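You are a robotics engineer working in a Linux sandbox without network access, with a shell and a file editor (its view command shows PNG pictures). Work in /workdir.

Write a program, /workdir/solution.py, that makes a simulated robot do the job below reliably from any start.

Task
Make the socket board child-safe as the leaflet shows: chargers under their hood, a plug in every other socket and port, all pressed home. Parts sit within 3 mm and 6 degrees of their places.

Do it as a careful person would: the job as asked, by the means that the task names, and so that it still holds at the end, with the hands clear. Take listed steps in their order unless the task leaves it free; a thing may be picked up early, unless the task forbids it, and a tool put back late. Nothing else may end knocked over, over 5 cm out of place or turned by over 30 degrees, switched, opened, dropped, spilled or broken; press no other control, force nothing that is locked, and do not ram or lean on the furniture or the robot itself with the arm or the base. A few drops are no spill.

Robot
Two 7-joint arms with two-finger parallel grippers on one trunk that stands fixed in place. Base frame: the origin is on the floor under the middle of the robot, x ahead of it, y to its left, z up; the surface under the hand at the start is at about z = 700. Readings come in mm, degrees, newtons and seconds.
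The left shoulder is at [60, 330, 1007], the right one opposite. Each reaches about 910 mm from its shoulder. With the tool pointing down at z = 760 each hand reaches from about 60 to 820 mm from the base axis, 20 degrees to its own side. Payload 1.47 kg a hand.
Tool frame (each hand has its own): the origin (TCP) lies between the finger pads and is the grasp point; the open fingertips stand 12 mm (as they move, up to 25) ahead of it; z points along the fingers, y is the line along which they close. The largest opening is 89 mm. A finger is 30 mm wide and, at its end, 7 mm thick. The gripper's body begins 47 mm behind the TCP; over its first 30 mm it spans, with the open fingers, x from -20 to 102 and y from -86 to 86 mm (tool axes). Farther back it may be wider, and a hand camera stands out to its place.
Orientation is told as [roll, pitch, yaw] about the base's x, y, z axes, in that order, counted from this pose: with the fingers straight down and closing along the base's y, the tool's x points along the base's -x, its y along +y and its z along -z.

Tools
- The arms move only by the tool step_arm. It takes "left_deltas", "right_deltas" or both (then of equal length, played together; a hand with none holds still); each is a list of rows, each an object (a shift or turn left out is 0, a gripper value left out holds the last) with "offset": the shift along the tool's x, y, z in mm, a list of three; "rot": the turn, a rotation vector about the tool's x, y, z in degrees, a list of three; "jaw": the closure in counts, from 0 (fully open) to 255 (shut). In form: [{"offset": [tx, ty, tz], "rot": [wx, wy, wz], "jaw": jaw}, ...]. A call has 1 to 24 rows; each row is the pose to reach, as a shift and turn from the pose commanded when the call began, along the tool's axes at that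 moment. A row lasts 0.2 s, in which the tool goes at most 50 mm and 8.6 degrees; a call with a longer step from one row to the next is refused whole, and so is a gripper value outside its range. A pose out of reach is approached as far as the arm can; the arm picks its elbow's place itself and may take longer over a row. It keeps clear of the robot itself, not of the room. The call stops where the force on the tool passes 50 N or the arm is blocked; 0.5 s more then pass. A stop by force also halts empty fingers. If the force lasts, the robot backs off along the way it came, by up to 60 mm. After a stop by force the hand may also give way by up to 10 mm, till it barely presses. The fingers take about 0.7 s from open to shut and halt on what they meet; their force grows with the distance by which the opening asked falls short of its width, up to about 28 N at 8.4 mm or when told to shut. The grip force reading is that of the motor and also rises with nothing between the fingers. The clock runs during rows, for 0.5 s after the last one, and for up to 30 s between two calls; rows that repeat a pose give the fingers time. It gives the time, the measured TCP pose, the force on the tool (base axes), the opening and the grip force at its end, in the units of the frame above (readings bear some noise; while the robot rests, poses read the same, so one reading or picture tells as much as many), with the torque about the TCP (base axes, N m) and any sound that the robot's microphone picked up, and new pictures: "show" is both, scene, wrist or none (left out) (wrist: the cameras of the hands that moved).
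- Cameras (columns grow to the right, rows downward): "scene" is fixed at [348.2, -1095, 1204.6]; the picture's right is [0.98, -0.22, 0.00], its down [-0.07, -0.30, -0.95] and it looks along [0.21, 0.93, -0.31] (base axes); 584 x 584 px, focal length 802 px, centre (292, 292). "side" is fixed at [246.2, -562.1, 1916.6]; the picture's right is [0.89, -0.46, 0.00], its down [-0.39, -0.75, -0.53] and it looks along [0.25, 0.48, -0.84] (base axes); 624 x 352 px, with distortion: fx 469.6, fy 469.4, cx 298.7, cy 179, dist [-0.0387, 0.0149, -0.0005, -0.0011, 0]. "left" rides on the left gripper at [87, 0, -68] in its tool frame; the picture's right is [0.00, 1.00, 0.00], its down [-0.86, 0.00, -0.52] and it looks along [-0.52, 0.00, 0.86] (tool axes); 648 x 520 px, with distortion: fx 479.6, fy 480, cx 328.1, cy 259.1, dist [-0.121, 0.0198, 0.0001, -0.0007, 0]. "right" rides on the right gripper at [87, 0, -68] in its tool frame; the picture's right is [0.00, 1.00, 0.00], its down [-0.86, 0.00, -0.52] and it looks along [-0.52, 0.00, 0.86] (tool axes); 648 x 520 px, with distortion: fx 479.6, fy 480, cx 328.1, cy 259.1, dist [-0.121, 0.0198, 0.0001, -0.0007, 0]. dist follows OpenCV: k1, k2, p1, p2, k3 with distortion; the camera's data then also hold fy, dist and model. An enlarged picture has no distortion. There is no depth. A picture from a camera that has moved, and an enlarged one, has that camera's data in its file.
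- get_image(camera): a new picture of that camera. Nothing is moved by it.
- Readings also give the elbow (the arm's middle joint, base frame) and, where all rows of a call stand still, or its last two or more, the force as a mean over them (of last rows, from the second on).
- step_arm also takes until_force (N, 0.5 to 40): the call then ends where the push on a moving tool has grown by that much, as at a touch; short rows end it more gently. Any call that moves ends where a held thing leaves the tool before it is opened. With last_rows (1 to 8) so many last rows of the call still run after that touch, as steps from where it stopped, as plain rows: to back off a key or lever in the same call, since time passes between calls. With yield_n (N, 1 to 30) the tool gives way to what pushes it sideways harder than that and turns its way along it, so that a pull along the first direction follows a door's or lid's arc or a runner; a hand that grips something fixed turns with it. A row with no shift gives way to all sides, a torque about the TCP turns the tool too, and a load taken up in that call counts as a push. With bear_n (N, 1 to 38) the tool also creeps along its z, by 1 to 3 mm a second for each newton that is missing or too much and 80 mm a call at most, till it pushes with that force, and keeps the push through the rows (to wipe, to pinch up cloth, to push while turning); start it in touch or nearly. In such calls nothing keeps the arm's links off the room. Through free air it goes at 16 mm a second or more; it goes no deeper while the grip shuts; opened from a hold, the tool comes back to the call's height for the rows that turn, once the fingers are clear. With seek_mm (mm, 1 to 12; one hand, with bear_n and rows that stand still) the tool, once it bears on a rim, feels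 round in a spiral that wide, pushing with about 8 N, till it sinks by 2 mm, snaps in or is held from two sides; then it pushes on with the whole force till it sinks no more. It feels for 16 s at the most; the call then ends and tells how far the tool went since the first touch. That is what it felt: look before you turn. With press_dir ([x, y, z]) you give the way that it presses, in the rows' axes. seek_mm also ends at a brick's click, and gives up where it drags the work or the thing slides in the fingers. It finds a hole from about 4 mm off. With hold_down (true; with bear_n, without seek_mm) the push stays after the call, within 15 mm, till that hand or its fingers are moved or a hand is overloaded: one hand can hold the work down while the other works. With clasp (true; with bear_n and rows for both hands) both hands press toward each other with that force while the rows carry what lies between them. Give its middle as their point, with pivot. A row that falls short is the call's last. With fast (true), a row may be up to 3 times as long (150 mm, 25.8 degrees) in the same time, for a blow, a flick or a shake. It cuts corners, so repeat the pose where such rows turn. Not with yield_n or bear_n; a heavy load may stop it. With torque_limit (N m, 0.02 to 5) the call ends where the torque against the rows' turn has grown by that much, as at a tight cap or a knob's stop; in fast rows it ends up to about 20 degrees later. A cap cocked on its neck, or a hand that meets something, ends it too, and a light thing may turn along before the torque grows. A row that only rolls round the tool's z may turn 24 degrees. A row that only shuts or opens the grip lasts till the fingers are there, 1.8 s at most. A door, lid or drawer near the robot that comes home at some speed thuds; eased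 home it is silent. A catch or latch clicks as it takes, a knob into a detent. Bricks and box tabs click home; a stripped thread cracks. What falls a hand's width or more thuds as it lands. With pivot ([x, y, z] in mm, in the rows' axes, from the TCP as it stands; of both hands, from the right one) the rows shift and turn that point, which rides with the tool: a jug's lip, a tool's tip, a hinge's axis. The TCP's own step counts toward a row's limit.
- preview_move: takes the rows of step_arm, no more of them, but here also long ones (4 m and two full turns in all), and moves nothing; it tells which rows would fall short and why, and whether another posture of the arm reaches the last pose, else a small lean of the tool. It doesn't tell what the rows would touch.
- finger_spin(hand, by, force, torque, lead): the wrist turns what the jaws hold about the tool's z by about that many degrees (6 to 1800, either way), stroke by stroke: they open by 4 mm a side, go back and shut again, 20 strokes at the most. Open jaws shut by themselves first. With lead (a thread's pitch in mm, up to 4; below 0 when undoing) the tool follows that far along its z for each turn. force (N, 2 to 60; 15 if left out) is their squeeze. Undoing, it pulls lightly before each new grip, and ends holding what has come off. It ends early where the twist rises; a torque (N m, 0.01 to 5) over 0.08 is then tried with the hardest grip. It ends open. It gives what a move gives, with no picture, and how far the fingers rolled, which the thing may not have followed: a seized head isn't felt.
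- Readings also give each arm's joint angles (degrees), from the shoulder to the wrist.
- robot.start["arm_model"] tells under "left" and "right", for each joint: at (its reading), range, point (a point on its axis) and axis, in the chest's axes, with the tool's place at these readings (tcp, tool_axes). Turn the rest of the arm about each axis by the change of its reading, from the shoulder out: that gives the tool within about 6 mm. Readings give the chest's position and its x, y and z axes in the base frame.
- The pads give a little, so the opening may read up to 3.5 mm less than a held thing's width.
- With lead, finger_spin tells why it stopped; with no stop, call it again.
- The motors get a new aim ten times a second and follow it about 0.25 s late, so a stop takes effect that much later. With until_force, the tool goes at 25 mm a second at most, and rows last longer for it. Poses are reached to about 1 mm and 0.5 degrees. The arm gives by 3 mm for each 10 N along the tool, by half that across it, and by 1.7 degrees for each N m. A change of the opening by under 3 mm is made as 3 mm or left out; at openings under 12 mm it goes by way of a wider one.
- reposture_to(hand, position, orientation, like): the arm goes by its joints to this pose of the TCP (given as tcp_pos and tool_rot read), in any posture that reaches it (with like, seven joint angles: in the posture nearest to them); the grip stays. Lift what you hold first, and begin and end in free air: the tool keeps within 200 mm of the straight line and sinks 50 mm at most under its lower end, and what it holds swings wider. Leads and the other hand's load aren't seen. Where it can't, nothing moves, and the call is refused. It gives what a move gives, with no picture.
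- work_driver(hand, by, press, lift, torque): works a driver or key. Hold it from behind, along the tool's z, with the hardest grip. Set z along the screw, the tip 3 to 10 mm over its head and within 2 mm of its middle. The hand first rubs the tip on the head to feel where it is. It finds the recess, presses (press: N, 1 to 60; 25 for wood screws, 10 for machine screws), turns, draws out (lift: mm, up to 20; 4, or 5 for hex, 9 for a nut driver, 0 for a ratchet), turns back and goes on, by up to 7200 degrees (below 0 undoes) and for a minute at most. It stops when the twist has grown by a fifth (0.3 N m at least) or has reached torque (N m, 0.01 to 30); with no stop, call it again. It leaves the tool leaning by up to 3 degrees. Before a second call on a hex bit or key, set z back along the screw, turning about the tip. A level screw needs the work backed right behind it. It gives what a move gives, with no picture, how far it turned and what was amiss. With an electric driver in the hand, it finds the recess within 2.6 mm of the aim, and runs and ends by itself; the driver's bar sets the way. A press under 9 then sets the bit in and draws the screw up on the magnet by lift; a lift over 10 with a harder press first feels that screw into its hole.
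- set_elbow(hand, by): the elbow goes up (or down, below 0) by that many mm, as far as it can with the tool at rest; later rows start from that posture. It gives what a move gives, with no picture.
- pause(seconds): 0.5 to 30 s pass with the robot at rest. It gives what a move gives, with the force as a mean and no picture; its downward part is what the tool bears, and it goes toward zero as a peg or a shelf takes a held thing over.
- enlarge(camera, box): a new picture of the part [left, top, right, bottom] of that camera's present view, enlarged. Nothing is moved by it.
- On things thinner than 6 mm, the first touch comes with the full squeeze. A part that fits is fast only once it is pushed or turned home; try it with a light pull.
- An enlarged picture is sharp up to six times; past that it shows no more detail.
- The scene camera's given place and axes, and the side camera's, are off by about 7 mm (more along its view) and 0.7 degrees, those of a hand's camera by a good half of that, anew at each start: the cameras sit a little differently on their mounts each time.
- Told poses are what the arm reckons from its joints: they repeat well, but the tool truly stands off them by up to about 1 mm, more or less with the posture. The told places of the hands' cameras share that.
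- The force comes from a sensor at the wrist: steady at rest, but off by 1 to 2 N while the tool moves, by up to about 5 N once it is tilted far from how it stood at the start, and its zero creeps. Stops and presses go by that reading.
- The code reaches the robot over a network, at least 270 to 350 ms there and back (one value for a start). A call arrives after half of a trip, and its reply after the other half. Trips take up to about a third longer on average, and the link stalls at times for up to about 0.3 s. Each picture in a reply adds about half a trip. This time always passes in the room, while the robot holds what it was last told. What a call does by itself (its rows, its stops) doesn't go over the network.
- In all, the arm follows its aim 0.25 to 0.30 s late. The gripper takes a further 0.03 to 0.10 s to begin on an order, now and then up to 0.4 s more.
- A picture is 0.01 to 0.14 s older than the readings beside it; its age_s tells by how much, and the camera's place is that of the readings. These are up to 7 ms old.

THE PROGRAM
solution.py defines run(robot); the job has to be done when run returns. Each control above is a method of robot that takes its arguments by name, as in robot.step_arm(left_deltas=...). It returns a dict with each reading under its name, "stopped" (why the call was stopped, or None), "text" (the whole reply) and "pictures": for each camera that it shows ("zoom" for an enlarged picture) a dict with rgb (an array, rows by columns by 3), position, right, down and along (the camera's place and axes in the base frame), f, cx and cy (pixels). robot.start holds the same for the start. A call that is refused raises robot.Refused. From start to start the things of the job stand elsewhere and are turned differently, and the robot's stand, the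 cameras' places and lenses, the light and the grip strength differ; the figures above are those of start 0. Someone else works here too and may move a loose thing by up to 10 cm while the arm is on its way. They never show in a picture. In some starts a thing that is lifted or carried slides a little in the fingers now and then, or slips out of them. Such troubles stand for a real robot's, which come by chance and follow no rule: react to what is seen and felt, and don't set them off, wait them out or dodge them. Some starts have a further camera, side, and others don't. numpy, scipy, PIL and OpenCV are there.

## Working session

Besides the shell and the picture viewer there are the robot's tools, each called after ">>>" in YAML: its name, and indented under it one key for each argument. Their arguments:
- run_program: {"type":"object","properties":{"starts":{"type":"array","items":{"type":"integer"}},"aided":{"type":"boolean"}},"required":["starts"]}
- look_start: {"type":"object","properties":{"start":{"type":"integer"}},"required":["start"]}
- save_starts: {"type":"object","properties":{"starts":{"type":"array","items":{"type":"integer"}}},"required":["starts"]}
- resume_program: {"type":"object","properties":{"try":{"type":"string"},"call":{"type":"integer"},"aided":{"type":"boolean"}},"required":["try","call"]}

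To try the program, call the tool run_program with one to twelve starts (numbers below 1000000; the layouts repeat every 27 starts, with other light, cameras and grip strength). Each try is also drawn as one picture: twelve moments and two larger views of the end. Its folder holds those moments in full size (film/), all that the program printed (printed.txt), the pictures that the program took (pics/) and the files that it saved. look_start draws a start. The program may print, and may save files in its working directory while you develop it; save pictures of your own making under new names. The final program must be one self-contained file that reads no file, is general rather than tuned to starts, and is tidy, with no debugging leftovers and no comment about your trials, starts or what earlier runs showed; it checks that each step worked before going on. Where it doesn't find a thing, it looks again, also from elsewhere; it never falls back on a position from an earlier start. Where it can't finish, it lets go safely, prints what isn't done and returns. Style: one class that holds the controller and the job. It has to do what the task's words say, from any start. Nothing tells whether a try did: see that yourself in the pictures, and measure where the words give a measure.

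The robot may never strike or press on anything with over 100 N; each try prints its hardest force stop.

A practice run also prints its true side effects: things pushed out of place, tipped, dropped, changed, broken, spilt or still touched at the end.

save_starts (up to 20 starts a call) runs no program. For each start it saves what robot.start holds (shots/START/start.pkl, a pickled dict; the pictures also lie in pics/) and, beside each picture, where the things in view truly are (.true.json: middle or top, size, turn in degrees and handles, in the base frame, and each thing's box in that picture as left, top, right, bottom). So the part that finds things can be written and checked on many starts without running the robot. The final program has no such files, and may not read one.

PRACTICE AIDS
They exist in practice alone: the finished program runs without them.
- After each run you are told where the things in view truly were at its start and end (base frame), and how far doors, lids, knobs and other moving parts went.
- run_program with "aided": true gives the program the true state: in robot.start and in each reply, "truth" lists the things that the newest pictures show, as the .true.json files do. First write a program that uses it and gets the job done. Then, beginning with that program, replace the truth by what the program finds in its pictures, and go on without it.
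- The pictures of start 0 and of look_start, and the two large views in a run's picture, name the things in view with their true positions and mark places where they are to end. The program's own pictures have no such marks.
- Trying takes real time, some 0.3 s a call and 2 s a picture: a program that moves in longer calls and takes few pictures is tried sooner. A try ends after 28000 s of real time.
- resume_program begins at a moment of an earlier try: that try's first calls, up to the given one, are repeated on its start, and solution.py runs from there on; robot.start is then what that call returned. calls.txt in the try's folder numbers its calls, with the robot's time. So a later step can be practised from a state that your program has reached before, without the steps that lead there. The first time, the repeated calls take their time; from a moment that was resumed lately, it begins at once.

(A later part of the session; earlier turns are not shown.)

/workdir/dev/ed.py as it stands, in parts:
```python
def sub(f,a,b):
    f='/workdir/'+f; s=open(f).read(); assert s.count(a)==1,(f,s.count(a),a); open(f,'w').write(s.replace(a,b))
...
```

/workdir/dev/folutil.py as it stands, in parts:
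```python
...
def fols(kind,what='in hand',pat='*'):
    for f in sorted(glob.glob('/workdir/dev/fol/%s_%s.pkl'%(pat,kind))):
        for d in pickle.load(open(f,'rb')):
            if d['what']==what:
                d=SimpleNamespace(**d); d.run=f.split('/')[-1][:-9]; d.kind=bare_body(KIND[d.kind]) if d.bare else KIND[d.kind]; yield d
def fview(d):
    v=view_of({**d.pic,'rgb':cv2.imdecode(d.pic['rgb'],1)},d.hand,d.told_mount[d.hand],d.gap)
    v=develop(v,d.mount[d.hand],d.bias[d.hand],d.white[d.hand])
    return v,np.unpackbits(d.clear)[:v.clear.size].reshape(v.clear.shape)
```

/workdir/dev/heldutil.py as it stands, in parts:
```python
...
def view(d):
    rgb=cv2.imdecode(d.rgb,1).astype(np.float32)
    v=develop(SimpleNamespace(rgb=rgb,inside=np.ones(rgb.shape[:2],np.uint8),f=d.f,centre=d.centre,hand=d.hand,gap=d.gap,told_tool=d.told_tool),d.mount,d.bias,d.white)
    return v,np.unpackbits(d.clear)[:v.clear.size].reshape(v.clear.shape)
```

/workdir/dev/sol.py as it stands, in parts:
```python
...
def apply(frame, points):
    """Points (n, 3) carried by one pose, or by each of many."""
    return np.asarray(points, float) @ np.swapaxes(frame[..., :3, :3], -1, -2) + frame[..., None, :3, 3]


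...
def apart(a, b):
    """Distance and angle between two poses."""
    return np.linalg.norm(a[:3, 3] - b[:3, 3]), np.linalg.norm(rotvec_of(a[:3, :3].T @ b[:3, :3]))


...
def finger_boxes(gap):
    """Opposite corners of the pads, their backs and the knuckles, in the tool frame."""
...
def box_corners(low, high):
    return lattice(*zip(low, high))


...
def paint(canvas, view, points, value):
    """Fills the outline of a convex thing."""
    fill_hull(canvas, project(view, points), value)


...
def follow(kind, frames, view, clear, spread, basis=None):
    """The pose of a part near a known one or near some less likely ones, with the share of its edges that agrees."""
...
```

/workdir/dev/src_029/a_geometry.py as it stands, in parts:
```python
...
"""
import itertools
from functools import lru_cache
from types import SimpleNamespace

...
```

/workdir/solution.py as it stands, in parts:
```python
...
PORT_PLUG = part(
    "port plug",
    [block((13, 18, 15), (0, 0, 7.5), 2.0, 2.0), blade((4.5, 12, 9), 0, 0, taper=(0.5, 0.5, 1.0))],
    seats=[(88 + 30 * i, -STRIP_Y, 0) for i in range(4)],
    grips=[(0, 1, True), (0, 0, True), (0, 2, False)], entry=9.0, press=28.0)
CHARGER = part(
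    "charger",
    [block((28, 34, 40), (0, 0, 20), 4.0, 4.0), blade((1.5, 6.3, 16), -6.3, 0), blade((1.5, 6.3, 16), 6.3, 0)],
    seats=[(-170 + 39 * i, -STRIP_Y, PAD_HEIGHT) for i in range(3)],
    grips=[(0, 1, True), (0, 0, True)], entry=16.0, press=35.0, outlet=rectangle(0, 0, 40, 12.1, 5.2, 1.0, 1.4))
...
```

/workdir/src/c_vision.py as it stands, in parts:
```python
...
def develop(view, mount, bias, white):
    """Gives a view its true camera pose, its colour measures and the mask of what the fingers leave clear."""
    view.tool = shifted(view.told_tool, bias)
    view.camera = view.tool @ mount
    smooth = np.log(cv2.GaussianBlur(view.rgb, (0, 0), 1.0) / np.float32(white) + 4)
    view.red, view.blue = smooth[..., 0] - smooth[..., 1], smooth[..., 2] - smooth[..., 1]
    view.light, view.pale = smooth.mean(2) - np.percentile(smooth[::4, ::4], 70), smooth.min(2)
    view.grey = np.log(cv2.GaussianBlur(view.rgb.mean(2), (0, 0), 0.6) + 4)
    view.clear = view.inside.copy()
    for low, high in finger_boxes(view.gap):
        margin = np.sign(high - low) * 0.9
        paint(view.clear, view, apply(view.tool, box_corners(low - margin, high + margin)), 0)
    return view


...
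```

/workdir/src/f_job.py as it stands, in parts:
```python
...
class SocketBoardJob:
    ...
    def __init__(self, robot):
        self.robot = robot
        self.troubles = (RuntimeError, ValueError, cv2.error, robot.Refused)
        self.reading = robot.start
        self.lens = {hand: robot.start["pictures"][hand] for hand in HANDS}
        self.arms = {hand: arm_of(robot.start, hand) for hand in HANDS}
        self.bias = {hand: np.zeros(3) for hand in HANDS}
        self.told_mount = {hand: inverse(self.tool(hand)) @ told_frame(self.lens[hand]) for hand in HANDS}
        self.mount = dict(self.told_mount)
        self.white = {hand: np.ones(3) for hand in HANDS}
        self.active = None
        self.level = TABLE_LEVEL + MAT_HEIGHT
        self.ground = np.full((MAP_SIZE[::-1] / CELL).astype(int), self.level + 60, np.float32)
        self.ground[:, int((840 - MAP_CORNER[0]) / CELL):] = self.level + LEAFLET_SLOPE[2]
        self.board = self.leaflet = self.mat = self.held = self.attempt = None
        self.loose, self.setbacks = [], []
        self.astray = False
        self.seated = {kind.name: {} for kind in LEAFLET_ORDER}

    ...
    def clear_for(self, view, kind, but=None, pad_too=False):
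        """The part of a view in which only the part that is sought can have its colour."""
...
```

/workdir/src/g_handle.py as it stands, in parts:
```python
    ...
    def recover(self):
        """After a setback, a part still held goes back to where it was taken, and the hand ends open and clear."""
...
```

```bash
cd /workdir; cat src/g_handle.py; cat dev/build.py
```

```text
    # ------------------------------------------------------------ taking and leaving parts

    def forget(self, item):
        self.loose = [other for other in self.loose if other is not item]

    def inspect(self, item):
        """Measures how a loose part lies, from two sides or more."""
        kind, views, seen_from = item.kind, [], []
        guess = middle_of(kind, item.frame)
        self.attempt = SimpleNamespace(kind=kind, place=guess, tool=None)
        least = 3 if self.setbacks_of(item) else 2
        while len(views) < least + 2:
            hand = self.go_to_see(self.hands_for(guess), guess, 190 + 2 * kind.radius, kind.radius, seen_from, item)
            views.append(self.look(hand, guess + 1.15 * (kind.radius + 8) * np.vstack([np.eye(3), -np.eye(3)])))
            if len(views) >= least:
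                latest = views[-3:]
                floor = heights_at(self.ground, guess + lattice([-30, 0, 30], [-30, 0, 30], [0])).min()
                frame, share = locate(kind, latest, [self.clear_for(view, kind, item) for view in latest],
                                      item.frame, min(floor, self.level))
                self.note("inspect", kind, frame, share, latest)
                if share > 0.5:
                    item.frame = frame
                    return
                if share < 0.25:
                    break
        self.forget(item)
        self.astray = True
        raise RuntimeError(f"the {kind.name} is not where it was")

    def withdraw(self, hand, gap):
        """Opens the fingers and draws them back the way they came."""
        self.set_gap(hand, gap)
        self.held = None
        self.glide(hand, backed(self.tool(hand), APPROACH), 18.0)

    def last_look(self, hand, item, rough):
        """Corrects a part's pose from just before the grasp: by its own outline, or by the board that hems it in."""
        kind, before = item.kind, self.board
        base = BOARD_PIECES[4]
        if rough and (abs((inverse(self.board @ base.frame) @ item.frame)[:2, 3]) < base.half[:2] + 20).all():
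            self.track_board(self.look(hand))
            item.frame = self.board @ inverse(before) @ item.frame
            return
        view = self.look_at(hand, kind, item.frame, 10)
        frame, share = follow(kind, [item.frame], view, self.clear_for(view, kind, item), [1.5, 1.5, 0.7, 1, 1, 2])
        self.note("before the grasp", kind, frame, share, [view])
        if share < 0.35 or apart(frame, item.frame)[0] > 6:
            raise RuntimeError(f"the {kind.name} is not seen where it was")
        item.frame = frame

    def pick(self, item, carry):
        """Takes a part, after a last look at it, and lifts it."""
        kind, hand, gap = item.kind, carry.hand, opening_for(carry.width, carry.skew)
        self.attempt.tool = skewed(kind, item.frame, carry.skew) @ carry.grasp
        self.travel(hand, backed(self.attempt.tool, APPROACH), gap)
        self.last_look(hand, item, carry.rough)
        target = skewed(kind, item.frame, carry.skew) @ carry.grasp
        way_in = np.array([backed(target, share * APPROACH) for share in (0.95, 0.8, 0.6, 0.4, 0.2, 0.1, 0, 0)])
        if not self.play(hand, way_in, until_force=7) and apart(self.tool(hand), target)[0] > 2.5:
            self.glide(hand, backed(self.tool(hand), APPROACH), 18.0)
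            raise RuntimeError(f"the fingers met something on the way to the {kind.name}")
        self.set_gap(hand, 0)
        width = max(self.gap(hand) + 1, 5.0) if carry.rough else carry.width
        if abs(self.gap(hand) + 1 - width) > 2.8:
            self.withdraw(hand, max(gap, self.gap(hand) + 5))
            raise RuntimeError(f"the fingers did not close on the {kind.name} as planned")
        self.forget(item)
        in_hand = inverse(carry.grasp)
        self.held = SimpleNamespace(item=item, kind=kind, hand=hand, frame=in_hand, width=width, seat=carry.seat,
                                    contact=apply(in_hand, carry.contact[None])[0], taken_at=target, rough=carry.rough)
        self.glide(hand, shifted(self.tool(hand), UP * LIFT), 12.0)

    def check_grip(self):
        if self.gap(self.held.hand) < (1.2 if self.held.rough else self.held.width - 4):
            raise RuntimeError(f"the {self.held.kind.name} has slipped out of the fingers")

    def measure_held(self):
        """Measures how the part sits in the fingers, between which it may have slid or turned."""
        self.check_grip()
        held = self.held
        view = self.look_at(held.hand, held.kind, self.tool(held.hand) @ held.frame, 10)
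        clear = view.clear if held.kind is CHARGER else self.clear_for(view, held.kind)
        basis = view.tool @ pose(held.contact)
        guesses = [basis @ pose([x, 0, z], about(1, pitch)) @ pose(-held.contact) @ held.frame
                   for pitch, x, z in lattice([0, -12, 12, -24, 24], [0, -5, 5], [0, 5])]
        frame, share = follow(held.kind, guesses, view, clear, [3, 0.9, 3, 1, 5, 1], basis)
        self.note("in hand", held.kind, frame, share, [view])
        if share < 0.35:
            raise RuntimeError(f"the {held.kind.name} is not to be made out in the fingers")
        held.frame = inverse(view.tool) @ frame
        return view

    def put_down(self, target):
        """Lowers the tool to this pose, or till it feels a touch, and leaves the part there."""
        held, hand = self.held, self.held.hand
        self.check_grip()
        self.play(hand, np.array([shifted(target, UP * height) for height in (20, 15, 10, 7, 5, 3, 1.5, 0, -1, -1)]),
                  until_force=4)
        held.item.frame = self.tool(hand) @ held.frame
        self.withdraw(hand, opening_for(held.width + 6 * held.rough))
        self.loose.append(held.item)

    def carry_to(self, end):
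        """Leaves the held part in this pose."""
        held = self.held
        for _ in range(1 if held.rough else 2):
            if not held.rough:
                self.measure_held()
            self.travel(held.hand, shifted(end @ inverse(held.frame), UP * 22))
        self.put_down(end @ inverse(held.frame))

    # ------------------------------------------------------------ seating parts

    def choose_seat(self):
        """The number and the pose on the board of the free seat that suits the part best as it is held."""
        held, arm = self.held, self.arms[self.held.hand]
        options = [(number, held.kind.seats[number] @ twin) for number in self.free_seats(held.kind)
                   for twin in held.kind.twins]
        tools = np.array([self.board @ seat @ inverse(held.frame) for _, seat in options])
        room = room_cost(margins_of(self.heights()), shifted(tools, UP * 1.5), np.full(len(tools), held.width))
        cost = room + reach_cost(arm, tools) + [5 * (number != held.seat) for number, _ in options]
        for i in np.argsort(cost):
            if np.isfinite(cost[i]) and within_reach(arm, tools[i]):
                return options[i]
        raise RuntimeError(f"no free seat can be reached with the {held.kind.name} held so")

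    def over_seat(self, seat, height):
        """The tool's pose that holds the part at this height over its seat."""
        return self.board @ shifted(seat, UP * height) @ inverse(self.held.frame)

    def height_over(self, seat):
        return (inverse(self.board @ seat) @ self.tool(self.held.hand) @ self.held.frame)[2, 3]

    def come_over_seat(self):
        """Carries the part over a seat, following the board if that has been moved."""
        hand, kind = self.held.hand, self.held.kind
        height = CHARGER.top + PAD_HEIGHT + 15 if kind is HOOD else kind.entry + 25
        for _ in range(3):
            number, seat = self.choose_seat()
            before = self.board
            self.travel(hand, self.over_seat(seat, height))
            self.check_grip()
            if self.track_board(self.look(hand)) is None:
                self.find_board([other for other in HANDS if other != hand])
            elif apart(before, self.board)[0] < 10:
                self.measure_held()
                if kind is HOOD:
                    self.glide(hand, self.over_seat(seat, height))
                return number, seat
        raise RuntimeError("the board does not stay put")

    def line_up(self, seat):
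        """Brings the part just over its seat, by pictures that show both."""
        hand, height = self.held.hand, self.held.kind.entry + HOVER
        self.glide(hand, self.over_seat(seat, height), 5.0, until_force=7)
        for _ in range(4):
            if self.track_board(self.look(hand), (2, 2, 1, 0.2, 0.2, 0.5)) is None and self.held.kind is not HOOD:
                raise RuntimeError("the board is not where it was")
            self.track_board(self.measure_held(), IN_PLACE)
            distance, angle = apart(self.tool(hand) @ self.held.frame, self.board @ shifted(seat, UP * height))
            self.note("line up", distance, angle)
            if distance < 2 and angle < 1.5:
                return
            self.glide(hand, self.over_seat(seat, height), 5.0, until_force=7)
        raise RuntimeError("the part does not come to rest over its seat")

    def begin_press(self, hand, point):
        """Notes what a hand reads before it presses on this point: the force and the tool's rotation."""
        tool = self.tool(hand)
        return SimpleNamespace(hand=hand, force=self.force(hand), rotation=tool[:3, :3], normal=self.board[:3, 2],
                               point=apply(inverse(tool), point[None]), snapped=False)

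    def push(self, press):
        return (self.force(press.hand) - press.force) @ press.normal

    def listen(self, press):
        press.snapped = press.snapped or "snap" in str(self.reading.get("heard"))

    def bear_down(self, press, force, most):
        """Shifts the tool's aim toward this push along the board's normal, away from any push or lean across it."""
        hand, normal, tool = press.hand, press.normal, self.tool(press.hand)
        step = np.clip(ARM_GIVE * (force - self.push(press)), -most, most)
        across = self.force(hand) - press.force - self.push(press) * normal
        outward = unit((tool[:3, 3] - self.arms[hand].shoulder) * [1, 1, 0])
        shift = SIDE_GIVE * across - step * (normal + OUTWARD_GIVE * outward)
        lean = np.clip(rotvec_of(press.rotation @ tool[:3, :3].T), -0.7, 0.7)
        shares = np.array([[0.4], [0.8], [1.0], [1.0]])
        self.play(hand, pose(tool[:3, 3] + shares * shift, turn(shares * lean) @ tool[:3, :3]))
        self.listen(press)
        self.note("bear", step, lean, self.force(hand) - press.force, self.reading.get("heard"))

    def follow_tilt(self, press):
        """Turns the tool along with the board, which may tip when it is pressed beyond the mat's edge."""
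        tool = self.tool(press.hand)
        point = apply(tool, press.point)[0]
        if press.snapped or point[0] > self.mat_edge()[0]:
            return
        self.track_board(self.look(press.hand), TIPPING)
        tilt = swing(press.normal, self.board[:3, 2])
        if np.linalg.norm(tilt) > 0.8:
            self.glide(press.hand, pose(point, turn(tilt)) @ pose(-point) @ tool)
            self.listen(press)
            press.normal, press.rotation = self.board[:3, 2], turn(tilt) @ press.rotation
            self.note("tilt", tilt, self.force(press.hand) - press.force)

    def press_up_to(self, press, force):
        """Presses ever harder, till the push reaches this force or the part has snapped home."""
        for _ in range(12):
            if self.push(press) > (min(force, 12) if press.snapped else force):
                return
            self.bear_down(press, min(self.push(press) + 8, force + 3), 6.0)
            self.follow_tilt(press)

    def ease_off(self, press):
        for _ in range(5):
            if self.push(press) < 4:
                return
            self.bear_down(press, 1.0, 12.0)

    def engage(self, seat, press, feel):
        """Lets the part into the seat under a light push, and feels round for that unless it is plainly in."""
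        hand, entry = press.hand, self.held.kind.entry
        heights = (HOVER - 1, HOVER - 1, 2, 0, -1.5, -3, -4.5, -4.5)
        self.play(hand, np.array([self.over_seat(seat, entry + height) for height in heights]), until_force=9)
        self.listen(press)
        self.press_up_to(press, 7)
        self.note("engage", (inverse(self.board @ seat) @ self.tool(hand) @ self.held.frame)[:3, 3] - UP * entry, self.force(hand) - press.force)
        if not press.snapped and (feel or self.height_over(seat) > entry - 5):
            self.ease_off(press)
            down = self.tool(hand)[:3, :3].T @ -press.normal
            self.play(hand, self.tool(hand)[None], bear_n=10, seek_mm=4, press_dir=down.tolist())
            self.listen(press)
            self.follow_tilt(press)
            self.note("engage", (inverse(self.board @ seat) @ self.tool(hand) @ self.held.frame)[:3, 3] - UP * entry, self.force(hand) - press.force)

    def seat_height(self, hand, kind, seat):
        """How far a part stands out of this seat, as seen; None if it isn't seen there."""
        self.track_board(self.look(hand), (3, 3, 1, 0.2, 0.2, 1), [(kind, self.board @ seat)])
        view = self.look_at(hand, kind, self.board @ seat, 22)
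        self.track_board(view, IN_PLACE, [(kind, self.board @ seat)])
        home = self.board @ seat
        frame, share = follow(bare_body(kind), home @ pose(np.outer([0, 4, 9], UP)), view, self.clear_for(view, kind),
                              [0.4, 0.4, 4, 1, 1, 1], home)
        self.note("seated", kind, frame, share, [view], (inverse(home) @ frame)[:3, 3])
        return (inverse(home) @ frame)[2, 3] if share > 0.35 else None

    def insert(self):
        """Seats the held part and lets go of it."""
        held, hand, kind = self.held, self.held.hand, self.held.kind
        self.measure_held()
        number, seat = self.come_over_seat()
        for attempt in range(3):
            self.line_up(seat)
            board, press = self.board, self.begin_press(hand, (self.tool(hand) @ held.frame)[:3, 3])
            self.engage(seat, press, feel=attempt > 0)
            if press.snapped or self.height_over(seat) < kind.entry - 2.5:
                self.press_up_to(press, kind.press)
            self.ease_off(press)
            sunk, self.board = self.height_over(seat) < min(kind.entry - 6, 6), board
            if press.snapped or sunk:
                self.withdraw(hand, opening_for(held.width))
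                return self.confirm(hand, held.item, number, seat, press.snapped)
            self.glide(hand, self.over_seat(seat, kind.entry + HOVER + 8), 4.0)
            self.measure_held()
        raise RuntimeError(f"the {kind.name} does not go in")

    def confirm(self, hand, item, number, seat, pressed):
        """Checks that a part is home, if need be from other sides; presses it in if it stands out or made no snap."""
        kind, seen_from = item.kind, []
        for attempt in range(5):
            height = self.seat_height(hand, kind, seat)
            if height is not None and height < 2.0 and pressed:
                self.seated[kind.name][number] = seat
                return
            item.frame = self.board @ shifted(seat, UP * max(height or 0, 0))
            self.loose.append(item)
            if attempt == 4 or attempt > 1 and height is None:
                raise RuntimeError(f"the {kind.name} is not seated")
            if height is not None and (attempt or not pressed):
                self.press_with_tips(hand, kind, item.frame)
                pressed = True
            self.go_to_see([hand], middle_of(kind, item.frame), 190 + 2 * kind.radius, kind.radius, seen_from, item)
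            self.forget(item)

    def seat_under(self, item):
        """The number and the pose on the board of a free seat in which a part already sticks, or None."""
        for number, twin in itertools.product(self.free_seats(item.kind), item.kind.twins):
            seat = item.kind.seats[number] @ twin
            x, y, z = (inverse(self.board @ seat) @ item.frame)[:3, 3]
            if np.hypot(x, y) < 3 and z < item.kind.entry - 3 and apart(self.board @ seat, item.frame)[1] < 8:
                return number, seat
        return None

    def press_with_tips(self, hand, kind, frame):
        """Presses on the top of a part with the shut fingers."""
        top = apply(frame, [[0, 0, kind.top]])[0]
        tools = backed(pose(top, frame[:3, :3] @ about(2, np.arange(0, 360, 90)) @ FINGERS_DOWN), tip_reach(0))
        target = tools[np.argmin(reach_cost(self.arms[hand], tools))]
        self.travel(hand, backed(target, 15), 0)
        board, press = self.board, self.begin_press(hand, top + 15 * frame[:3, 2])
        self.glide(hand, backed(target, -2), 3.0, until_force=5)
        self.press_up_to(press, kind.press)
        self.ease_off(press)
        self.glide(hand, backed(self.tool(hand), APPROACH), 8.0)
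        self.board = board

    # ------------------------------------------------------------ the whole job

    def lies_far(self, item):
        return min(np.linalg.norm(arm.shoulder - item.frame[:3, 3]) for arm in self.arms.values()) > FAR_OFF

    def next_carry(self, item, goals, pressing):
        """A carry toward the goals; a rough one for a part that is hemmed in, hard to reach or has often failed."""
        setbacks = self.setbacks_of(item)
        scene = (margins_of(prop_up(self.heights(item), item.kind, item.frame)), self.mat, self.level,
                 [attempt.tool for attempt in setbacks if attempt.tool is not None])
        carry = plan(self.arms, item.kind, item.frame, goals, pressing, *scene)
        if carry is None or len(setbacks) > 2 or self.lies_far(item) and carry.cost > 22:
            carry = plan_clearing(self.arms, item.kind, item.frame, self.board, *scene) or carry
        self.note("plan", carry)
        return carry

    def fetch(self, item, goals, pressing=True):
        """Gets a part into a grasp that can bring it to one of these poses, if need be by way of other rests."""
        for _ in range(8):
            carry, rakes = self.next_carry(item, goals, pressing), []
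            hoods = [other for other in self.loose if other.kind is HOOD and other is not item]
            if hoods and self.lies_far(item) and (carry is None or carry.rough and carry.cost > 12):
                arm = self.arms[self.hands_for(item.frame[:3, 3])[0]]
                rakes = raking_poses(arm, item.kind, item.frame, margins_of(self.heights(item)))
            if rakes:
                self.rake_in(item, hoods[0], rakes)
            elif carry is None:
                raise RuntimeError(f"there is no way to take the {item.kind.name}")
            else:
                self.pick(item, carry)
                if carry.seat is not None:
                    return carry
                self.carry_to(carry.end)
            self.inspect(item)
        raise RuntimeError(f"the {item.kind.name} does not come to lie handily")

    def rake_in(self, item, hood, rakes):
        """Draws a part that lies beyond reach nearer with the hood, and lays the hood back where it was."""
        self.inspect(hood)
        home, carry = hood.frame, self.fetch(hood, dict(enumerate(rakes)), pressing=False)
        hand, outward = carry.hand, unit(carry.end[:3, 2] * [1, 1, 0])
        self.travel(hand, shifted(carry.end @ carry.grasp, UP * LIFT - STROKE * outward))
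        self.measure_held()
        behind = carry.end @ inverse(self.held.frame)
        self.glide(hand, shifted(behind, UP * LIFT), 12.0, until_force=10)
        self.glide(hand, behind, 4.0, until_force=4)
        self.glide(hand, shifted(self.tool(hand), -STROKE * outward), 5.0, until_force=10)
        item.frame = shifted(item.frame, (self.tool(hand) - behind)[:3, 3] * [1, 1, 0] + 5 * outward)
        self.glide(hand, shifted(self.tool(hand), UP * LIFT + 12 * outward), 6.0)
        self.carry_to(hood.frame)
        self.inspect(hood)
        spots, safe = free_spots(HOOD, home, margins_of(self.heights(hood)), self.mat, self.level)
        for _, rests in itertools.islice(stations(HOOD, spots[:1], safe), 1):
            self.carry_to(self.fetch(hood, dict(enumerate(rests)), pressing=False).end)

    def deliver(self, item):
        """Brings one part into a seat, or presses it home if it already sticks in one."""
        self.inspect(item)
        place = self.seat_under(item)
        if place is not None and len(self.setbacks_of(item)) < 2:
            self.forget(item)
            self.confirm(self.active, item, *place, pressed=False)
        else:
            self.fetch(item, self.free_seats(item.kind))
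            self.insert()

    def recover(self):
        """After a setback, a part still held goes back to where it was taken, and the hand ends open and clear."""
        held = self.held
        if held is None:
            return
        hand, self.astray = held.hand, True
        try:
            self.check_grip()
            self.glide(hand, shifted(self.tool(hand), UP * 20), 8.0)
            target = held.item.frame @ inverse(held.frame)
            target = target if apart(target, held.taken_at)[1] < 12 else held.taken_at
            self.travel(hand, shifted(target, UP * 22))
            self.put_down(target)
        except self.troubles:
            if self.gap(hand) > 3:
                drop = self.tool(hand)[2, 3] - self.level + MAT_HEIGHT
                self.glide(hand, shifted(self.tool(hand), -UP * drop), 5.0, until_force=5)
            self.withdraw(hand, opening_for(max(self.gap(hand), held.width)))

    def fill(self, kind):
        """Fills the seats of one kind, for as long as there is hope."""
        setbacks = in_vain = 0
        while self.free_seats(kind) and setbacks < 14 and in_vain < 4:
            items = [item for item in self.loose if item.kind is kind]
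            self.attempt = None
            try:
                if self.astray or not items:
                    self.survey(SURVEYS[in_vain % 2])
                    in_vain += 1
                else:
                    in_vain = 0
                    self.deliver(min(items, key=lambda item: (len(self.setbacks_of(item)), item.frame[0, 3])))
            except self.troubles as setback:
                print(f"Setback: {setback}.")
                setbacks += 1
                self.setbacks += [self.attempt] if self.attempt else []
                self.recover()

    def work(self):
        try:
            for hand in HANDS:
                self.straighten(hand)
            self.first_survey()
            for kind in LEAFLET_ORDER:
                if kind is not HOOD or not self.free_seats(CHARGER):
                    self.fill(kind)
            self.activate(None)
        except self.troubles as setback:
            print(f"Stopped: {setback}.")
        missing = [f"{len(kind.seats) - len(self.seated[kind.name])} x {kind.name}" for kind in LEAFLET_ORDER
                   if len(self.seated[kind.name]) < len(kind.seats)]
        print(f"Not done: {', '.join(missing)}." if missing else "All parts are seated.")

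    def note(self, *_):
        pass


def run(robot):
    SocketBoardJob(robot).work()
import sys,glob
src=''
for f in sorted(glob.glob('/workdir/src/*.py')):
    t=open(f).read().strip('\n')+'\n'; src+=('' if not src else '\n' if t[0]==' ' else '\n\n')+t
open('/workdir/dev/sol.py','w').write(src)
resume=[a for a in sys.argv[1:] if a.endswith('.pkl')]
for h in [a for a in sys.argv[1:] if not a.endswith('.pkl')]: src+='\n\n'+open('/workdir/dev/hook_%s.py'%h).read()
if resume: src=src.replace('RESUME = None','RESUME = %r'%('/workdir/'+resume[0]))
if len(sys.argv)==1:
    src=''.join(l for l in src.splitlines(True) if not l.lstrip().startswith('self.note('))
    src=src.replace('    def note(self, *_):\n        pass\n\n','').rstrip()+'\n'
    assert 'note(' not in src
open('/workdir/solution.py','w').write(src)
print(len(src.splitlines()),'lines')
```

```bash
cd /workdir/dev; cat t35.py; cat util.py | head -60; cat hook_log.py hook_trace.py; cat sm.py; cat ends.py
```

```text
from folutil import *
for kn in sys.argv[1:]:
  for what in ('in hand','before the grasp','seated'):
    n=0; t=time.time()
    for d in fols(kn,what):
        n+=1
        if d.result[1]>0.8 and apart(d.result[0],d.frames[0])[1]<3 and n%4: continue
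        v,c=fview(d); f,s=follow(d.kind,d.frames,v,c,d.spread,d.basis); a=apart(f,d.result[0])
        if a[0]>0.8 or a[1]>2: print(what,d.run,d.call,'old %.2f (%.1f %.1f)'%(d.result[1],*apart(d.result[0],d.frames[0])),'new %.2f (%.1f %.1f)'%(s,*apart(f,d.frames[0])),flush=True)
    print('--',kn,what,n,'%.0fs'%(time.time()-t),flush=True)
import sys; sys.path.insert(0,'/workdir/dev')
from sol import *
import sol, pickle, time, logs, glob
np.set_printoptions(precision=2,suppress=True,linewidth=170)
TRUTH=pickle.load(open('/workdir/dev/truth.pkl','rb'))
def true_board(s):
    b=[x for x in TRUTH[s%27] if x['name']=='socket board'][0]
    R=about(2,b['yaw']); return pose(np.array(b['centre'])+R@[-1,-11,17.5],R)
def told_mounts(start):
    out={}
    for h in ('left','right'):
        R=Rotation.from_euler('xyz',start[h+'_tool_rot'],degrees=True).as_matrix()@FINGERS_DOWN
        out[h]=inverse(pose(start[h+'_tcp_pos'],R))@told_frame(start['pictures'][h])
    return out
def views_of(run):
    L=logs.load(run); M=told_mounts(L[0][2]); out=[]; last=L[0][2]
    for k,(name,kw,rep) in enumerate(L):
        if not isinstance(rep,dict): continue
        if 'left_finger_gap' in rep: last=rep
        if name in('get_image','enlarge'):
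            h=kw['camera']; p=list(logs.decode(rep)['pictures'].values())[0]
            v=view_of(p,h,M[h],last[h+'_finger_gap']); v.hand=h; v.zoom=name=='enlarge'; v.call=k
            out.append(develop(v,M[h],np.zeros(3),np.ones(3)))
    return out,M
def bgr(v,gain=1): return np.clip(v.rgb[:,:,::-1]*gain,0,255).astype(np.uint8).copy()
def dots(im,px,col,r=1):
    for p in px:
        if abs(p).max()<5000: cv2.circle(im,(int(p[0]*8),int(p[1]*8)),int(r*8),col,-1,cv2.LINE_AA,3)
def tile(ims,cols,scale=1,out='/workdir/dev/m1.png'):
    ims=[cv2.resize(i,None,fx=scale,fy=scale,interpolation=cv2.INTER_AREA if scale<1 else cv2.INTER_CUBIC) for i in ims]
    ims=[i if i.ndim==3 else cv2.cvtColor(i,cv2.COLOR_GRAY2BGR) for i in ims]
    h=max(i.shape[0] for i in ims);w=max(i.shape[1] for i in ims)
    M=np.zeros(((len(ims)+cols-1)//cols*h,cols*w,3),np.uint8)
    for k,i in enumerate(ims): M[k//cols*h:k//cols*h+i.shape[0],k%cols*w:k%cols*w+i.shape[1]]=i
    cv2.imwrite(out,M)
def label(im,t): cv2.putText(im,t,(4,16),0,0.55,(0,255,255),1,cv2.LINE_AA); return im
def draw(im,v,kind,frame,col=(0,255,0)):
    for p in kind.pieces:
        h=cv2.convexHull(np.int32(np.clip(project(v,apply(frame,p.points)),-9999,9999)*8)); cv2.polylines(im,[h],True,col,1,cv2.LINE_AA,3)
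    if kind.mark is not None: cv2.polylines(im,[np.int32(project(v,apply(frame,kind.mark))*8)],True,(255,255,0),1,cv2.LINE_AA,3)
def cutview(v,P,half,size=200):
    sc=size/(2*half/grain(v,P)); sh=size/2-sc*project(v,P)
    im=cv2.warpAffine(bgr(v),np.c_[np.eye(2)*sc,sh],(size,size),flags=cv2.INTER_CUBIC)
    return im,SimpleNamespace(f=v.f*sc,centre=v.centre*sc+sh,camera=v.camera)
def describe(kind,f):
    return '%s tilt %.0f yaw %.0f'%(np.round(middle_of(kind,f),1),angle_between(f[:3,2],UP),np.degrees(np.arctan2(f[1,0],f[0,0])))
KIND={k.name:k for k in LEAFLET_ORDER}
def load_sets(run):
    D=pickle.load(open(run+'/sets.pkl','rb')); V,M=views_of(run)
    for v in V: develop(v,D['mount'][v.hand],np.zeros(3),D['white'][v.hand])
    return D,{v.call:v for v in V}
import gzip
def state_of(run,call):
    f=[f for f in sorted(glob.glob(run+'/state*.pkl')) if int(f[-8:-4])<=call][-1]
    return SimpleNamespace(**pickle.load(gzip.open(f)))
_L={}
def view_at(run,call,S):
    if run not in _L: _L[run]=logs.load(run)
    L=_L[run]; name,kw,rep=L[call]; h=kw['camera']
    last=[r for _,_,r in L[:call+1] if isinstance(r,dict) and 'left_finger_gap' in r][-1]
import pickle, time as _time


class Logged:
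    """Records every call and reply; pictures go to PNG files."""
    def __init__(self, robot):
        self._r = robot; self.Refused = robot.Refused; self.start = robot.start
        self._f = open('log.pkl', 'wb'); self._n = 0
        self._put('start', {}, robot.start)
    def _put(self, name, kw, reply):
        if isinstance(reply, dict):
            reply = dict(reply)
            reply['pictures'] = {k: {**p, 'rgb': cv2.imencode('.png', p['rgb'], [cv2.IMWRITE_PNG_COMPRESSION, 1])[1]} for k, p in reply.get('pictures', {}).items()}
        pickle.dump((name, kw, reply), self._f); self._f.flush(); self._n += 1
    def __getattr__(self, name):
        def call(**kw):
            try:
                reply = getattr(self._r, name)(**kw)
            except self.Refused as e:
                self._put(name, kw, 'REFUSED ' + str(e)); raise
            self._put(name, kw, reply)
            return reply
        return call
RESUME = None


class Traced(SocketBoardJob):
    """Prints and draws what the job measures."""
    def __init__(self, robot, out='.'):
        JOB[:] = [self]; self.base = 0; self.robot = robot; self.reading = robot.start
        if not RESUME: super().__init__(robot)
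        else: self.restore(RESUME)
        self.out = out; self.trace = open(out + '/trace.txt', 'w'); self.count = 0
    def say(self, *a):
        self.trace.write('[%d %.0f] ' % (self.robot._n - 1, self.reading['time_s']) + ' '.join(str(x) for x in a) + '\n'); self.trace.flush()
    def note(self, what, *a):
        f = lambda x: np.round(x, 1).tolist() if isinstance(x, (float, np.ndarray, np.floating)) else x
        if what == 'plan':
            c = a[0]
            if c is None: return self.say('plan None')
            return self.say('plan', c.hand, 'w', c.width, 'skew', c.skew, 'seat', 'R' if c.rough else c.seat, 'cost %.1f' % c.cost, 'pitch %.0f' % angle_between(c.grasp[:3, 2], -UP),
                            'end', f(c.end[:3, 3]), 'tilt %.0f' % angle_between(c.end[:3, 2], UP), 'tooltilt %.0f' % angle_between((c.end @ c.grasp)[:3, 2], -UP))
        if len(a) >= 4 and hasattr(a[0], 'pieces'):
            kind, frame, share, views = a[:4]
            extra = [np.round(x, 2).tolist() for x in a[4:]]
            if what == 'in hand':
                d = inverse(views[0].tool) @ frame @ inverse(self.held.frame)
                extra = ['moved', f(apply(d, self.held.contact[None])[0] - self.held.contact), f(rotvec_of(d[:3, :3]))]
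            self.say(what, kind.name, f(middle_of(kind, frame)), 'tilt %.0f yaw %.0f' % (angle_between(frame[:3, 2], UP), np.degrees(np.arctan2(frame[1, 0], frame[0, 0]))), 'share %.2f' % share, *extra)
            for k, v in enumerate(views):
                im = np.clip(v.rgb[:, :, ::-1], 0, 255).astype(np.uint8).copy()
                for p in kind.pieces:
                    cv2.polylines(im, [cv2.convexHull(np.int32(np.clip(project(v, apply(frame, p.points)), -9999, 9999) * 8))], True, (0, 255, 0), 1, cv2.LINE_AA, 3)
                if kind.mark is not None: cv2.polylines(im, [np.int32(project(v, apply(frame, kind.mark)) * 8)], True, (255, 255, 0), 1, cv2.LINE_AA, 3)
                for p in project(v, apply(self.board, BOARD_LINES.points)):
                    if abs(p).max() < 5000: cv2.circle(im, (int(p[0] * 8), int(p[1] * 8)), 10, (0, 0, 255), -1, cv2.LINE_AA, 3)
                cv2.putText(im, '%d %s %.2f' % (self.robot._n - 1, what, share), (4, 22), 0, 0.8, (0, 255, 255), 2, cv2.LINE_AA)
                cv2.imwrite('%s/v%04d_%s%d.jpg' % (self.out, self.robot._n - 1, what.replace(' ', ''), k), im)
            return
        self.say(what, *[f(x) for x in a])
    def track_board(self, view, *a, **k):
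        before = self.board; m = super().track_board(view, *a, **k)
        if m is None: self.say('board lost')
        else:
            d = inverse(before) @ self.board
            self.say('board %.2f %d/%d' % (m.share, m.count, len(m.lines.points)), np.round(d[:3, 3], 2).tolist(), np.round(rotvec_of(d[:3, :3]), 2).tolist())
        return m
    def list_parts(self, views):
        super().list_parts(views); self.say('listed', [(i.kind.name[:5], np.round(middle_of(i.kind, i.frame)).astype(int).tolist()) for i in self.loose])
    def play(self, hand, poses, gap=None, **o):
        ok = super().play(hand, poses, gap, **o)
        if not ok: self.say('STOP', self.reading['stopped'], self.force(hand))
        if self.reading.get('heard'): self.say('HEARD', self.reading['heard'])
        return ok
    def deliver(self, item):
        state = {k: v for k, v in vars(self).items() if k not in ('robot', 'trace', 'loose', 'out', 'reading', 'base', 'skip', 'fails', 'troubles') and not callable(v)}
        state['at_kind'] = item.kind.name; state['attempt'] = None; state['setbacks'] = [{**vars(i), 'kind': i.kind.name} for i in self.setbacks]
        state['loose'] = [{**vars(i), 'kind': i.kind.name} for i in self.loose]
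        import gzip
        with gzip.open('%s/state%04d.pkl' % (self.out, self.robot._n - 1 + self.base), 'wb', 1) as f: pickle.dump(state, f)
        self.say('=== deliver', item.kind.name, np.round(middle_of(item.kind, item.frame)))
        super().deliver(item)
    def restore(self, path):
        import gzip
        state = pickle.load(gzip.open(path)); kinds = {k.name: k for k in LEAFLET_ORDER}
        state['loose'] = [SimpleNamespace(**{**i, 'kind': kinds[i['kind']]}) for i in state['loose']]
        state['setbacks'] = [SimpleNamespace(**{**i, 'kind': kinds[i['kind']]}) for i in state.get('setbacks', [])]; self.astray = False; self.attempt = None
        vars(self).update(state); self.troubles = (RuntimeError, ValueError, cv2.error, self.robot.Refused); self.base = int(path[-8:-4])
        self.first_survey = lambda: None; self.skip = 2
    skip = 0; fails = 0; at_kind = None
    def fill(self, kind):
        if self.at_kind in (None, kind.name): self.at_kind = None; super().fill(kind)
    def straighten(self, hand):
        if self.skip: self.skip -= 1; return
        before = self.joints(hand); super().straighten(hand); self.say('straighten', hand, np.round(before))
    def follow_route(self, hand, poses, gap):
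        r = super().follow_route(hand, poses, gap)
        if not r: self.say('NO ROUTE', np.round(self.joints(hand)), np.round(posture(self.arms[hand], poses[-1]).joints))
        return r
    def recover(self):
        import sys, traceback; self.say('SETBACK', sys.exc_info()[1]); self.fails += 1
        if sys.exc_info()[0] is not RuntimeError: print(traceback.format_exc())
        if self.fails >= MOST_FAILS: raise SystemExit_('too many setbacks')
        super().recover()


MOST_FAILS = 10
_follow = follow
def follow(kind, frames, view, clear, spread, basis=None):
    r = _follow(kind, frames, view, clear, spread, basis)
    with open('follows.pkl', 'ab') as f:
        pickle.dump(dict(kind=kind.name, bare=len(kind.coloured) < len(kind.pieces) and not kind.outlet, frames=np.array(frames), call=JOB[0].robot._n - 1, clear=np.packbits(clear), spread=spread, basis=basis, result=r,
                         mount=JOB[0].mount, bias=JOB[0].bias, white=JOB[0].white, told_mount=JOB[0].told_mount), f)
    return r
JOB = []
class SystemExit_(Exception): pass


def run(robot):
    job = Traced(Logged(robot))
    try: job.work()
    except SystemExit_: print('aborted')
    finally: print('time', job.reading['time_s'], 'calls', job.robot._n)
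# one line per delivered part
import sys,re,glob
for run in sys.argv[1:]:
  for d in sorted(glob.glob('/workdir/runs/%s*'%run)):
    print('#',d.split('/')[-1]); cur=None; out=[]
    for l in open(d+'/trace.txt'):
        m=re.match(r'\[(\d+) (\d+)\] (.*)',l.strip())
        if not m: continue
        c,t,x=m.groups(); g=lambda p:re.search(p,x)[1]
        if x.startswith('==='): out.append('\n%s %s'%(c,x[12:17].strip()))
        elif x.startswith('listed'):
            n=re.findall(r"\('(\w)(\w)",x); out.append('L%s'%''.join(str(sum(a+b==k for a,b in n)) for k in('th','tw','po','ch','ho')))
        elif x.startswith('inspect'): out.append('i%s/t%s'%(g(r'share (\S+)')[-3:],g(r'tilt (\S+)')))
        elif x.startswith('plan None'): out.append('NOPLAN')
        elif x.startswith('plan'): out.append('%s:w%s,p%s%s>%s'%(x[5].upper(),g(r' w (\d+)'),g(r'pitch (\S+)'),'' if g(r'skew (\S+)')=='0' else ',sk'+g(r'skew (\S+)'),g(r'seat (\S+)')[0]))
        elif x.startswith('before'):
            if float(g(r'share (\S+)'))<0.7: out.append('b'+g(r'share (\S+)'))
        elif x.startswith('in hand'):
            mv,rt=[eval(a) for a in re.findall(r'\[[^\]]*\]',x)[1:3]]; s=float(g(r'share (\S+)'))
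            if s<0.7 or max(map(abs,mv))>2.5 or max(map(abs,rt))>3: out.append('h%s(%.0f,%.0f|%.0f)@%s'%(g(r'share (\S+)')[-3:],mv[0],mv[2],rt[1],c))
        elif x.startswith('seated'): out.append('S%.1f/%s'%(eval(re.findall(r'\[[^\]]*\]',x)[1])[2],g(r'share (\S+)')[-3:]))
        elif x.startswith('bear'):
            pass
        elif x.startswith('STOP'):
            if 'sank' in x or 'felt' in x: out.append('seek')
            elif 'as was asked' not in x: out.append('STOP@%s(%s)'%(c,x[28:70]))
        elif x.startswith('SETBACK'): out.append('!!@%s %s!!'%(c,x[8:]))
        elif x.startswith('NO ROUTE'): out.append('NOROUTE@'+c)
        elif x.startswith('HEARD'): out.append('snap' if x=='HEARD snap' else x+'@'+c)
        elif x.startswith('tilt'): out.append('T%.0f'%eval(re.findall(r'\[[^\]]*\]',x)[0])[1])
        elif x.startswith('board lost'): out.append('bl')
        elif x.startswith('final'): out.append(x)
    print(' '.join(out))
import sys,glob,cv2,numpy as np
ims=[]
for d in sorted(glob.glob('/workdir/runs/%s_start*'%sys.argv[1])):
    f=sorted(glob.glob(d+'/film/11_*'))[0]; im=cv2.imread(f); h,w=im.shape[:2]
    im=cv2.resize(im[int(h*.42):int(h*.80),int(w*.08):int(w*.92)],None,fx=1.3,fy=1.3,interpolation=cv2.INTER_CUBIC)
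    cv2.putText(im,d.split('/')[-1],(4,20),0,.6,(0,255,255),2); ims.append(im)
while len(ims)%2: ims.append(ims[0]*0)
cv2.imwrite('m1.png',np.vstack([np.hstack(ims[i:i+2]) for i in range(0,len(ims),2)]))
```

```bash
cd /workdir/dev; cat folutil.py; cat > t38.py <<'E'
from folutil import *
for kn in sys.argv[1:]:
    n=0; out=[]
    for d in fols(kn,'in hand'):
        n+=1
        if d.result[1]>0.8 and apart(d.result[0],d.frames[0])[1]<3 and n%6: continue
        v,c=fview(d); row=[]
        for m in (0.9,1.4,1.9):
            c2=c.copy()
            for low,high in finger_boxes(v.gap):
                mg=np.sign(high-low)*m
                paint(c2,v,apply(v.tool,box_corners(low-mg,high+mg)),0)
            f,s=follow(d.kind,d.frames,v,c2,d.spread,d.basis); row.append((f,s))
        out.append([r[1] for r in row])
        if max(apart(r[0],row[0][0])[0]>0.5 or apart(r[0],row[0][0])[1]>1.5 for r in row):
            print(d.run,d.call,' | '.join('%.2f (%.1f %.1f)'%(s,*apart(f,d.frames[0])) for f,s in row),flush=True)
    print('--',kn,n,len(out),np.mean(out,0),np.percentile(out,10,axis=0),flush=True)
E
timeout 560 python t38.py port
```

```text
from util import *
def fols(kind,what='in hand',pat='*'):
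    for f in sorted(glob.glob('/workdir/dev/fol/%s_%s.pkl'%(pat,kind))):
        for d in pickle.load(open(f,'rb')):
            if d['what']==what:
                d=SimpleNamespace(**d); d.run=f.split('/')[-1][:-9]; d.kind=bare_body(KIND[d.kind]) if d.bare else KIND[d.kind]; yield d
def fview(d):
    v=view_of({**d.pic,'rgb':cv2.imdecode(d.pic['rgb'],1)},d.hand,d.told_mount[d.hand],d.gap)
    v=develop(v,d.mount[d.hand],d.bias[d.hand],d.white[d.hand])
    return v,np.unpackbits(d.clear)[:v.clear.size].reshape(v.clear.shape)
027_start43 356 0.78 (1.1 1.7) | 0.69 (0.9 1.3) | 0.70 (0.5 1.6)
027_start44 396 0.99 (0.7 3.5) | 0.98 (2.1 3.7) | 1.00 (0.7 3.5)
027_start44 428 0.92 (1.8 3.9) | 0.92 (1.9 3.9) | 0.93 (0.9 3.4)
027_start46 497 1.00 (2.4 6.9) | 1.00 (2.6 6.7) | 1.00 (2.7 6.6)
029_start51 455 1.00 (2.4 5.6) | 0.99 (4.9 3.8) | 1.00 (5.0 3.7)
030_start54 572 1.00 (3.7 2.4) | 0.84 (1.5 0.2) | 0.86 (1.1 0.2)
030_start55 501 0.61 (5.3 2.5) | 0.71 (2.7 3.3) | 0.76 (2.8 3.4)
030_start55 508 0.75 (1.6 0.7) | 0.71 (2.2 0.9) | 0.72 (2.9 1.5)
030_start57 494 0.99 (1.0 4.2) | 1.00 (0.9 4.2) | 0.97 (1.2 1.7)
030_start58 520 0.99 (0.8 3.8) | 1.00 (1.2 4.4) | 1.00 (1.2 4.3)
031_start60 511 0.79 (1.2 2.1) | 0.75 (1.1 2.0) | 0.91 (1.7 2.0)
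031_start60 625 0.97 (2.5 3.9) | 0.99 (2.5 3.9) | 0.83 (2.6 4.4)
031_start64 496 1.00 (1.0 3.7) | 1.00 (1.4 4.0) | 1.00 (1.5 3.9)
031_start72 422 0.71 (2.4 12.1) | 0.90 (1.9 0.5) | 0.95 (1.9 0.5)
-- port 307 85 [0.93 0.94 0.95] [0.77 0.82 0.85]
```

```bash
cd /workdir/dev; sed -i 's/for m in (0.9,1.4,1.9)/for m in (0.9,1.8)/' t38.py; (timeout 560 python t38.py two- hood > o1.txt &  timeout 560 python t38.py thre char > o2.txt; wait); cat o1.txt o2.txt
```

```text
-- two- 214 36 [1. 1.] [0.98 1.  ]
-- hood 108 18 [0.95 0.95] [0.88 0.88]
027_start47 174 1.00 (5.5 3.4) | 0.95 (5.0 4.7)
029_start49 167 1.00 (8.3 4.6) | 0.86 (2.0 1.3)
029_start62 137 0.97 (1.3 3.2) | 1.00 (1.3 4.8)
030_start54 239 0.96 (1.7 0.8) | 0.97 (0.2 0.3)
031_start65 323 1.00 (0.7 0.2) | 1.00 (0.1 0.0)
031_start67 181 0.99 (0.3 0.4) | 1.00 (0.9 0.3)
-- thre 497 90 [0.99 0.99] [0.96 0.95]
027_start44 563 0.63 (1.3 2.1) | 0.70 (0.6 3.3)
027_start48 693 0.55 (1.7 1.4) | 0.57 (0.8 0.5)
029_start49 584 0.80 (1.1 1.0) | 0.86 (3.5 2.2)
030_start55 674 0.58 (2.2 1.8) | 0.58 (2.6 2.0)
030_start59 562 0.84 (1.1 3.5) | 0.77 (4.4 3.6)
031_start61 615 0.98 (12.1 4.1) | 0.81 (1.5 0.6)
031_start64 635 0.71 (0.1 0.1) | 0.69 (1.4 0.4)
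031_start65 573 0.81 (1.5 0.5) | 0.94 (0.9 2.9)
031_start67 653 0.79 (4.0 2.0) | 0.78 (4.7 3.3)
-- char 222 65 [0.83 0.83] [0.67 0.68]
```

```bash
cd /workdir/dev; rm -rf src_032; cp -r ../src src_032; cat > e1.py <<'E'
from ed import *
sub('src/c_vision.py','''    view.clear = view.inside.copy()
    for low, high in finger_boxes(view.gap):
        margin = np.sign(high - low) * 0.9
        paint(view.clear, view, apply(view.tool, box_corners(low - margin, high + margin)), 0)
    return view
''','''    view.clear = past_fingers(view, view.inside, 0.9)
    return view


def past_fingers(view, mask, margin):
    """A mask of a view, less the fingers and this margin round them."""
    mask = mask.copy()
    for low, high in finger_boxes(view.gap):
        grown = np.sign(high - low) * margin
        paint(mask, view, apply(view.tool, box_corners(low - grown, high + grown)), 0)
    return mask
''')
sub('src/g_handle.py','''        clear = view.clear if held.kind is CHARGER else self.clear_for(view, held.kind)
''','''        clear = view.clear if held.kind is CHARGER else self.clear_for(view, held.kind)
        if held.kind is PORT_PLUG:
            clear = past_fingers(view, clear, 1.8)
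''')
sub('src/f_job.py','(RuntimeError, ValueError, cv2.error, robot.Refused)','(RuntimeError, ValueError, IndexError, cv2.error, robot.Refused)')
sub('src/g_handle.py','''            print(f"Stopped: {setback}.")
''','''            print(f"Stopped: {setback}.")
            with suppress(*self.troubles):
                self.recover()
''')
sub('src/a_geometry.py','import itertools\n','import itertools\nfrom contextlib import suppress\n')
E
python e1.py; sed -i 's/(RuntimeError, ValueError, cv2.error, self.robot.Refused)/(RuntimeError, ValueError, IndexError, cv2.error, self.robot.Refused)/' hook_trace.py; cd ..; python dev/build.py log trace; python -c "import ast;ast.parse(open('solution.py').read())"
```

```text
2279 lines
```

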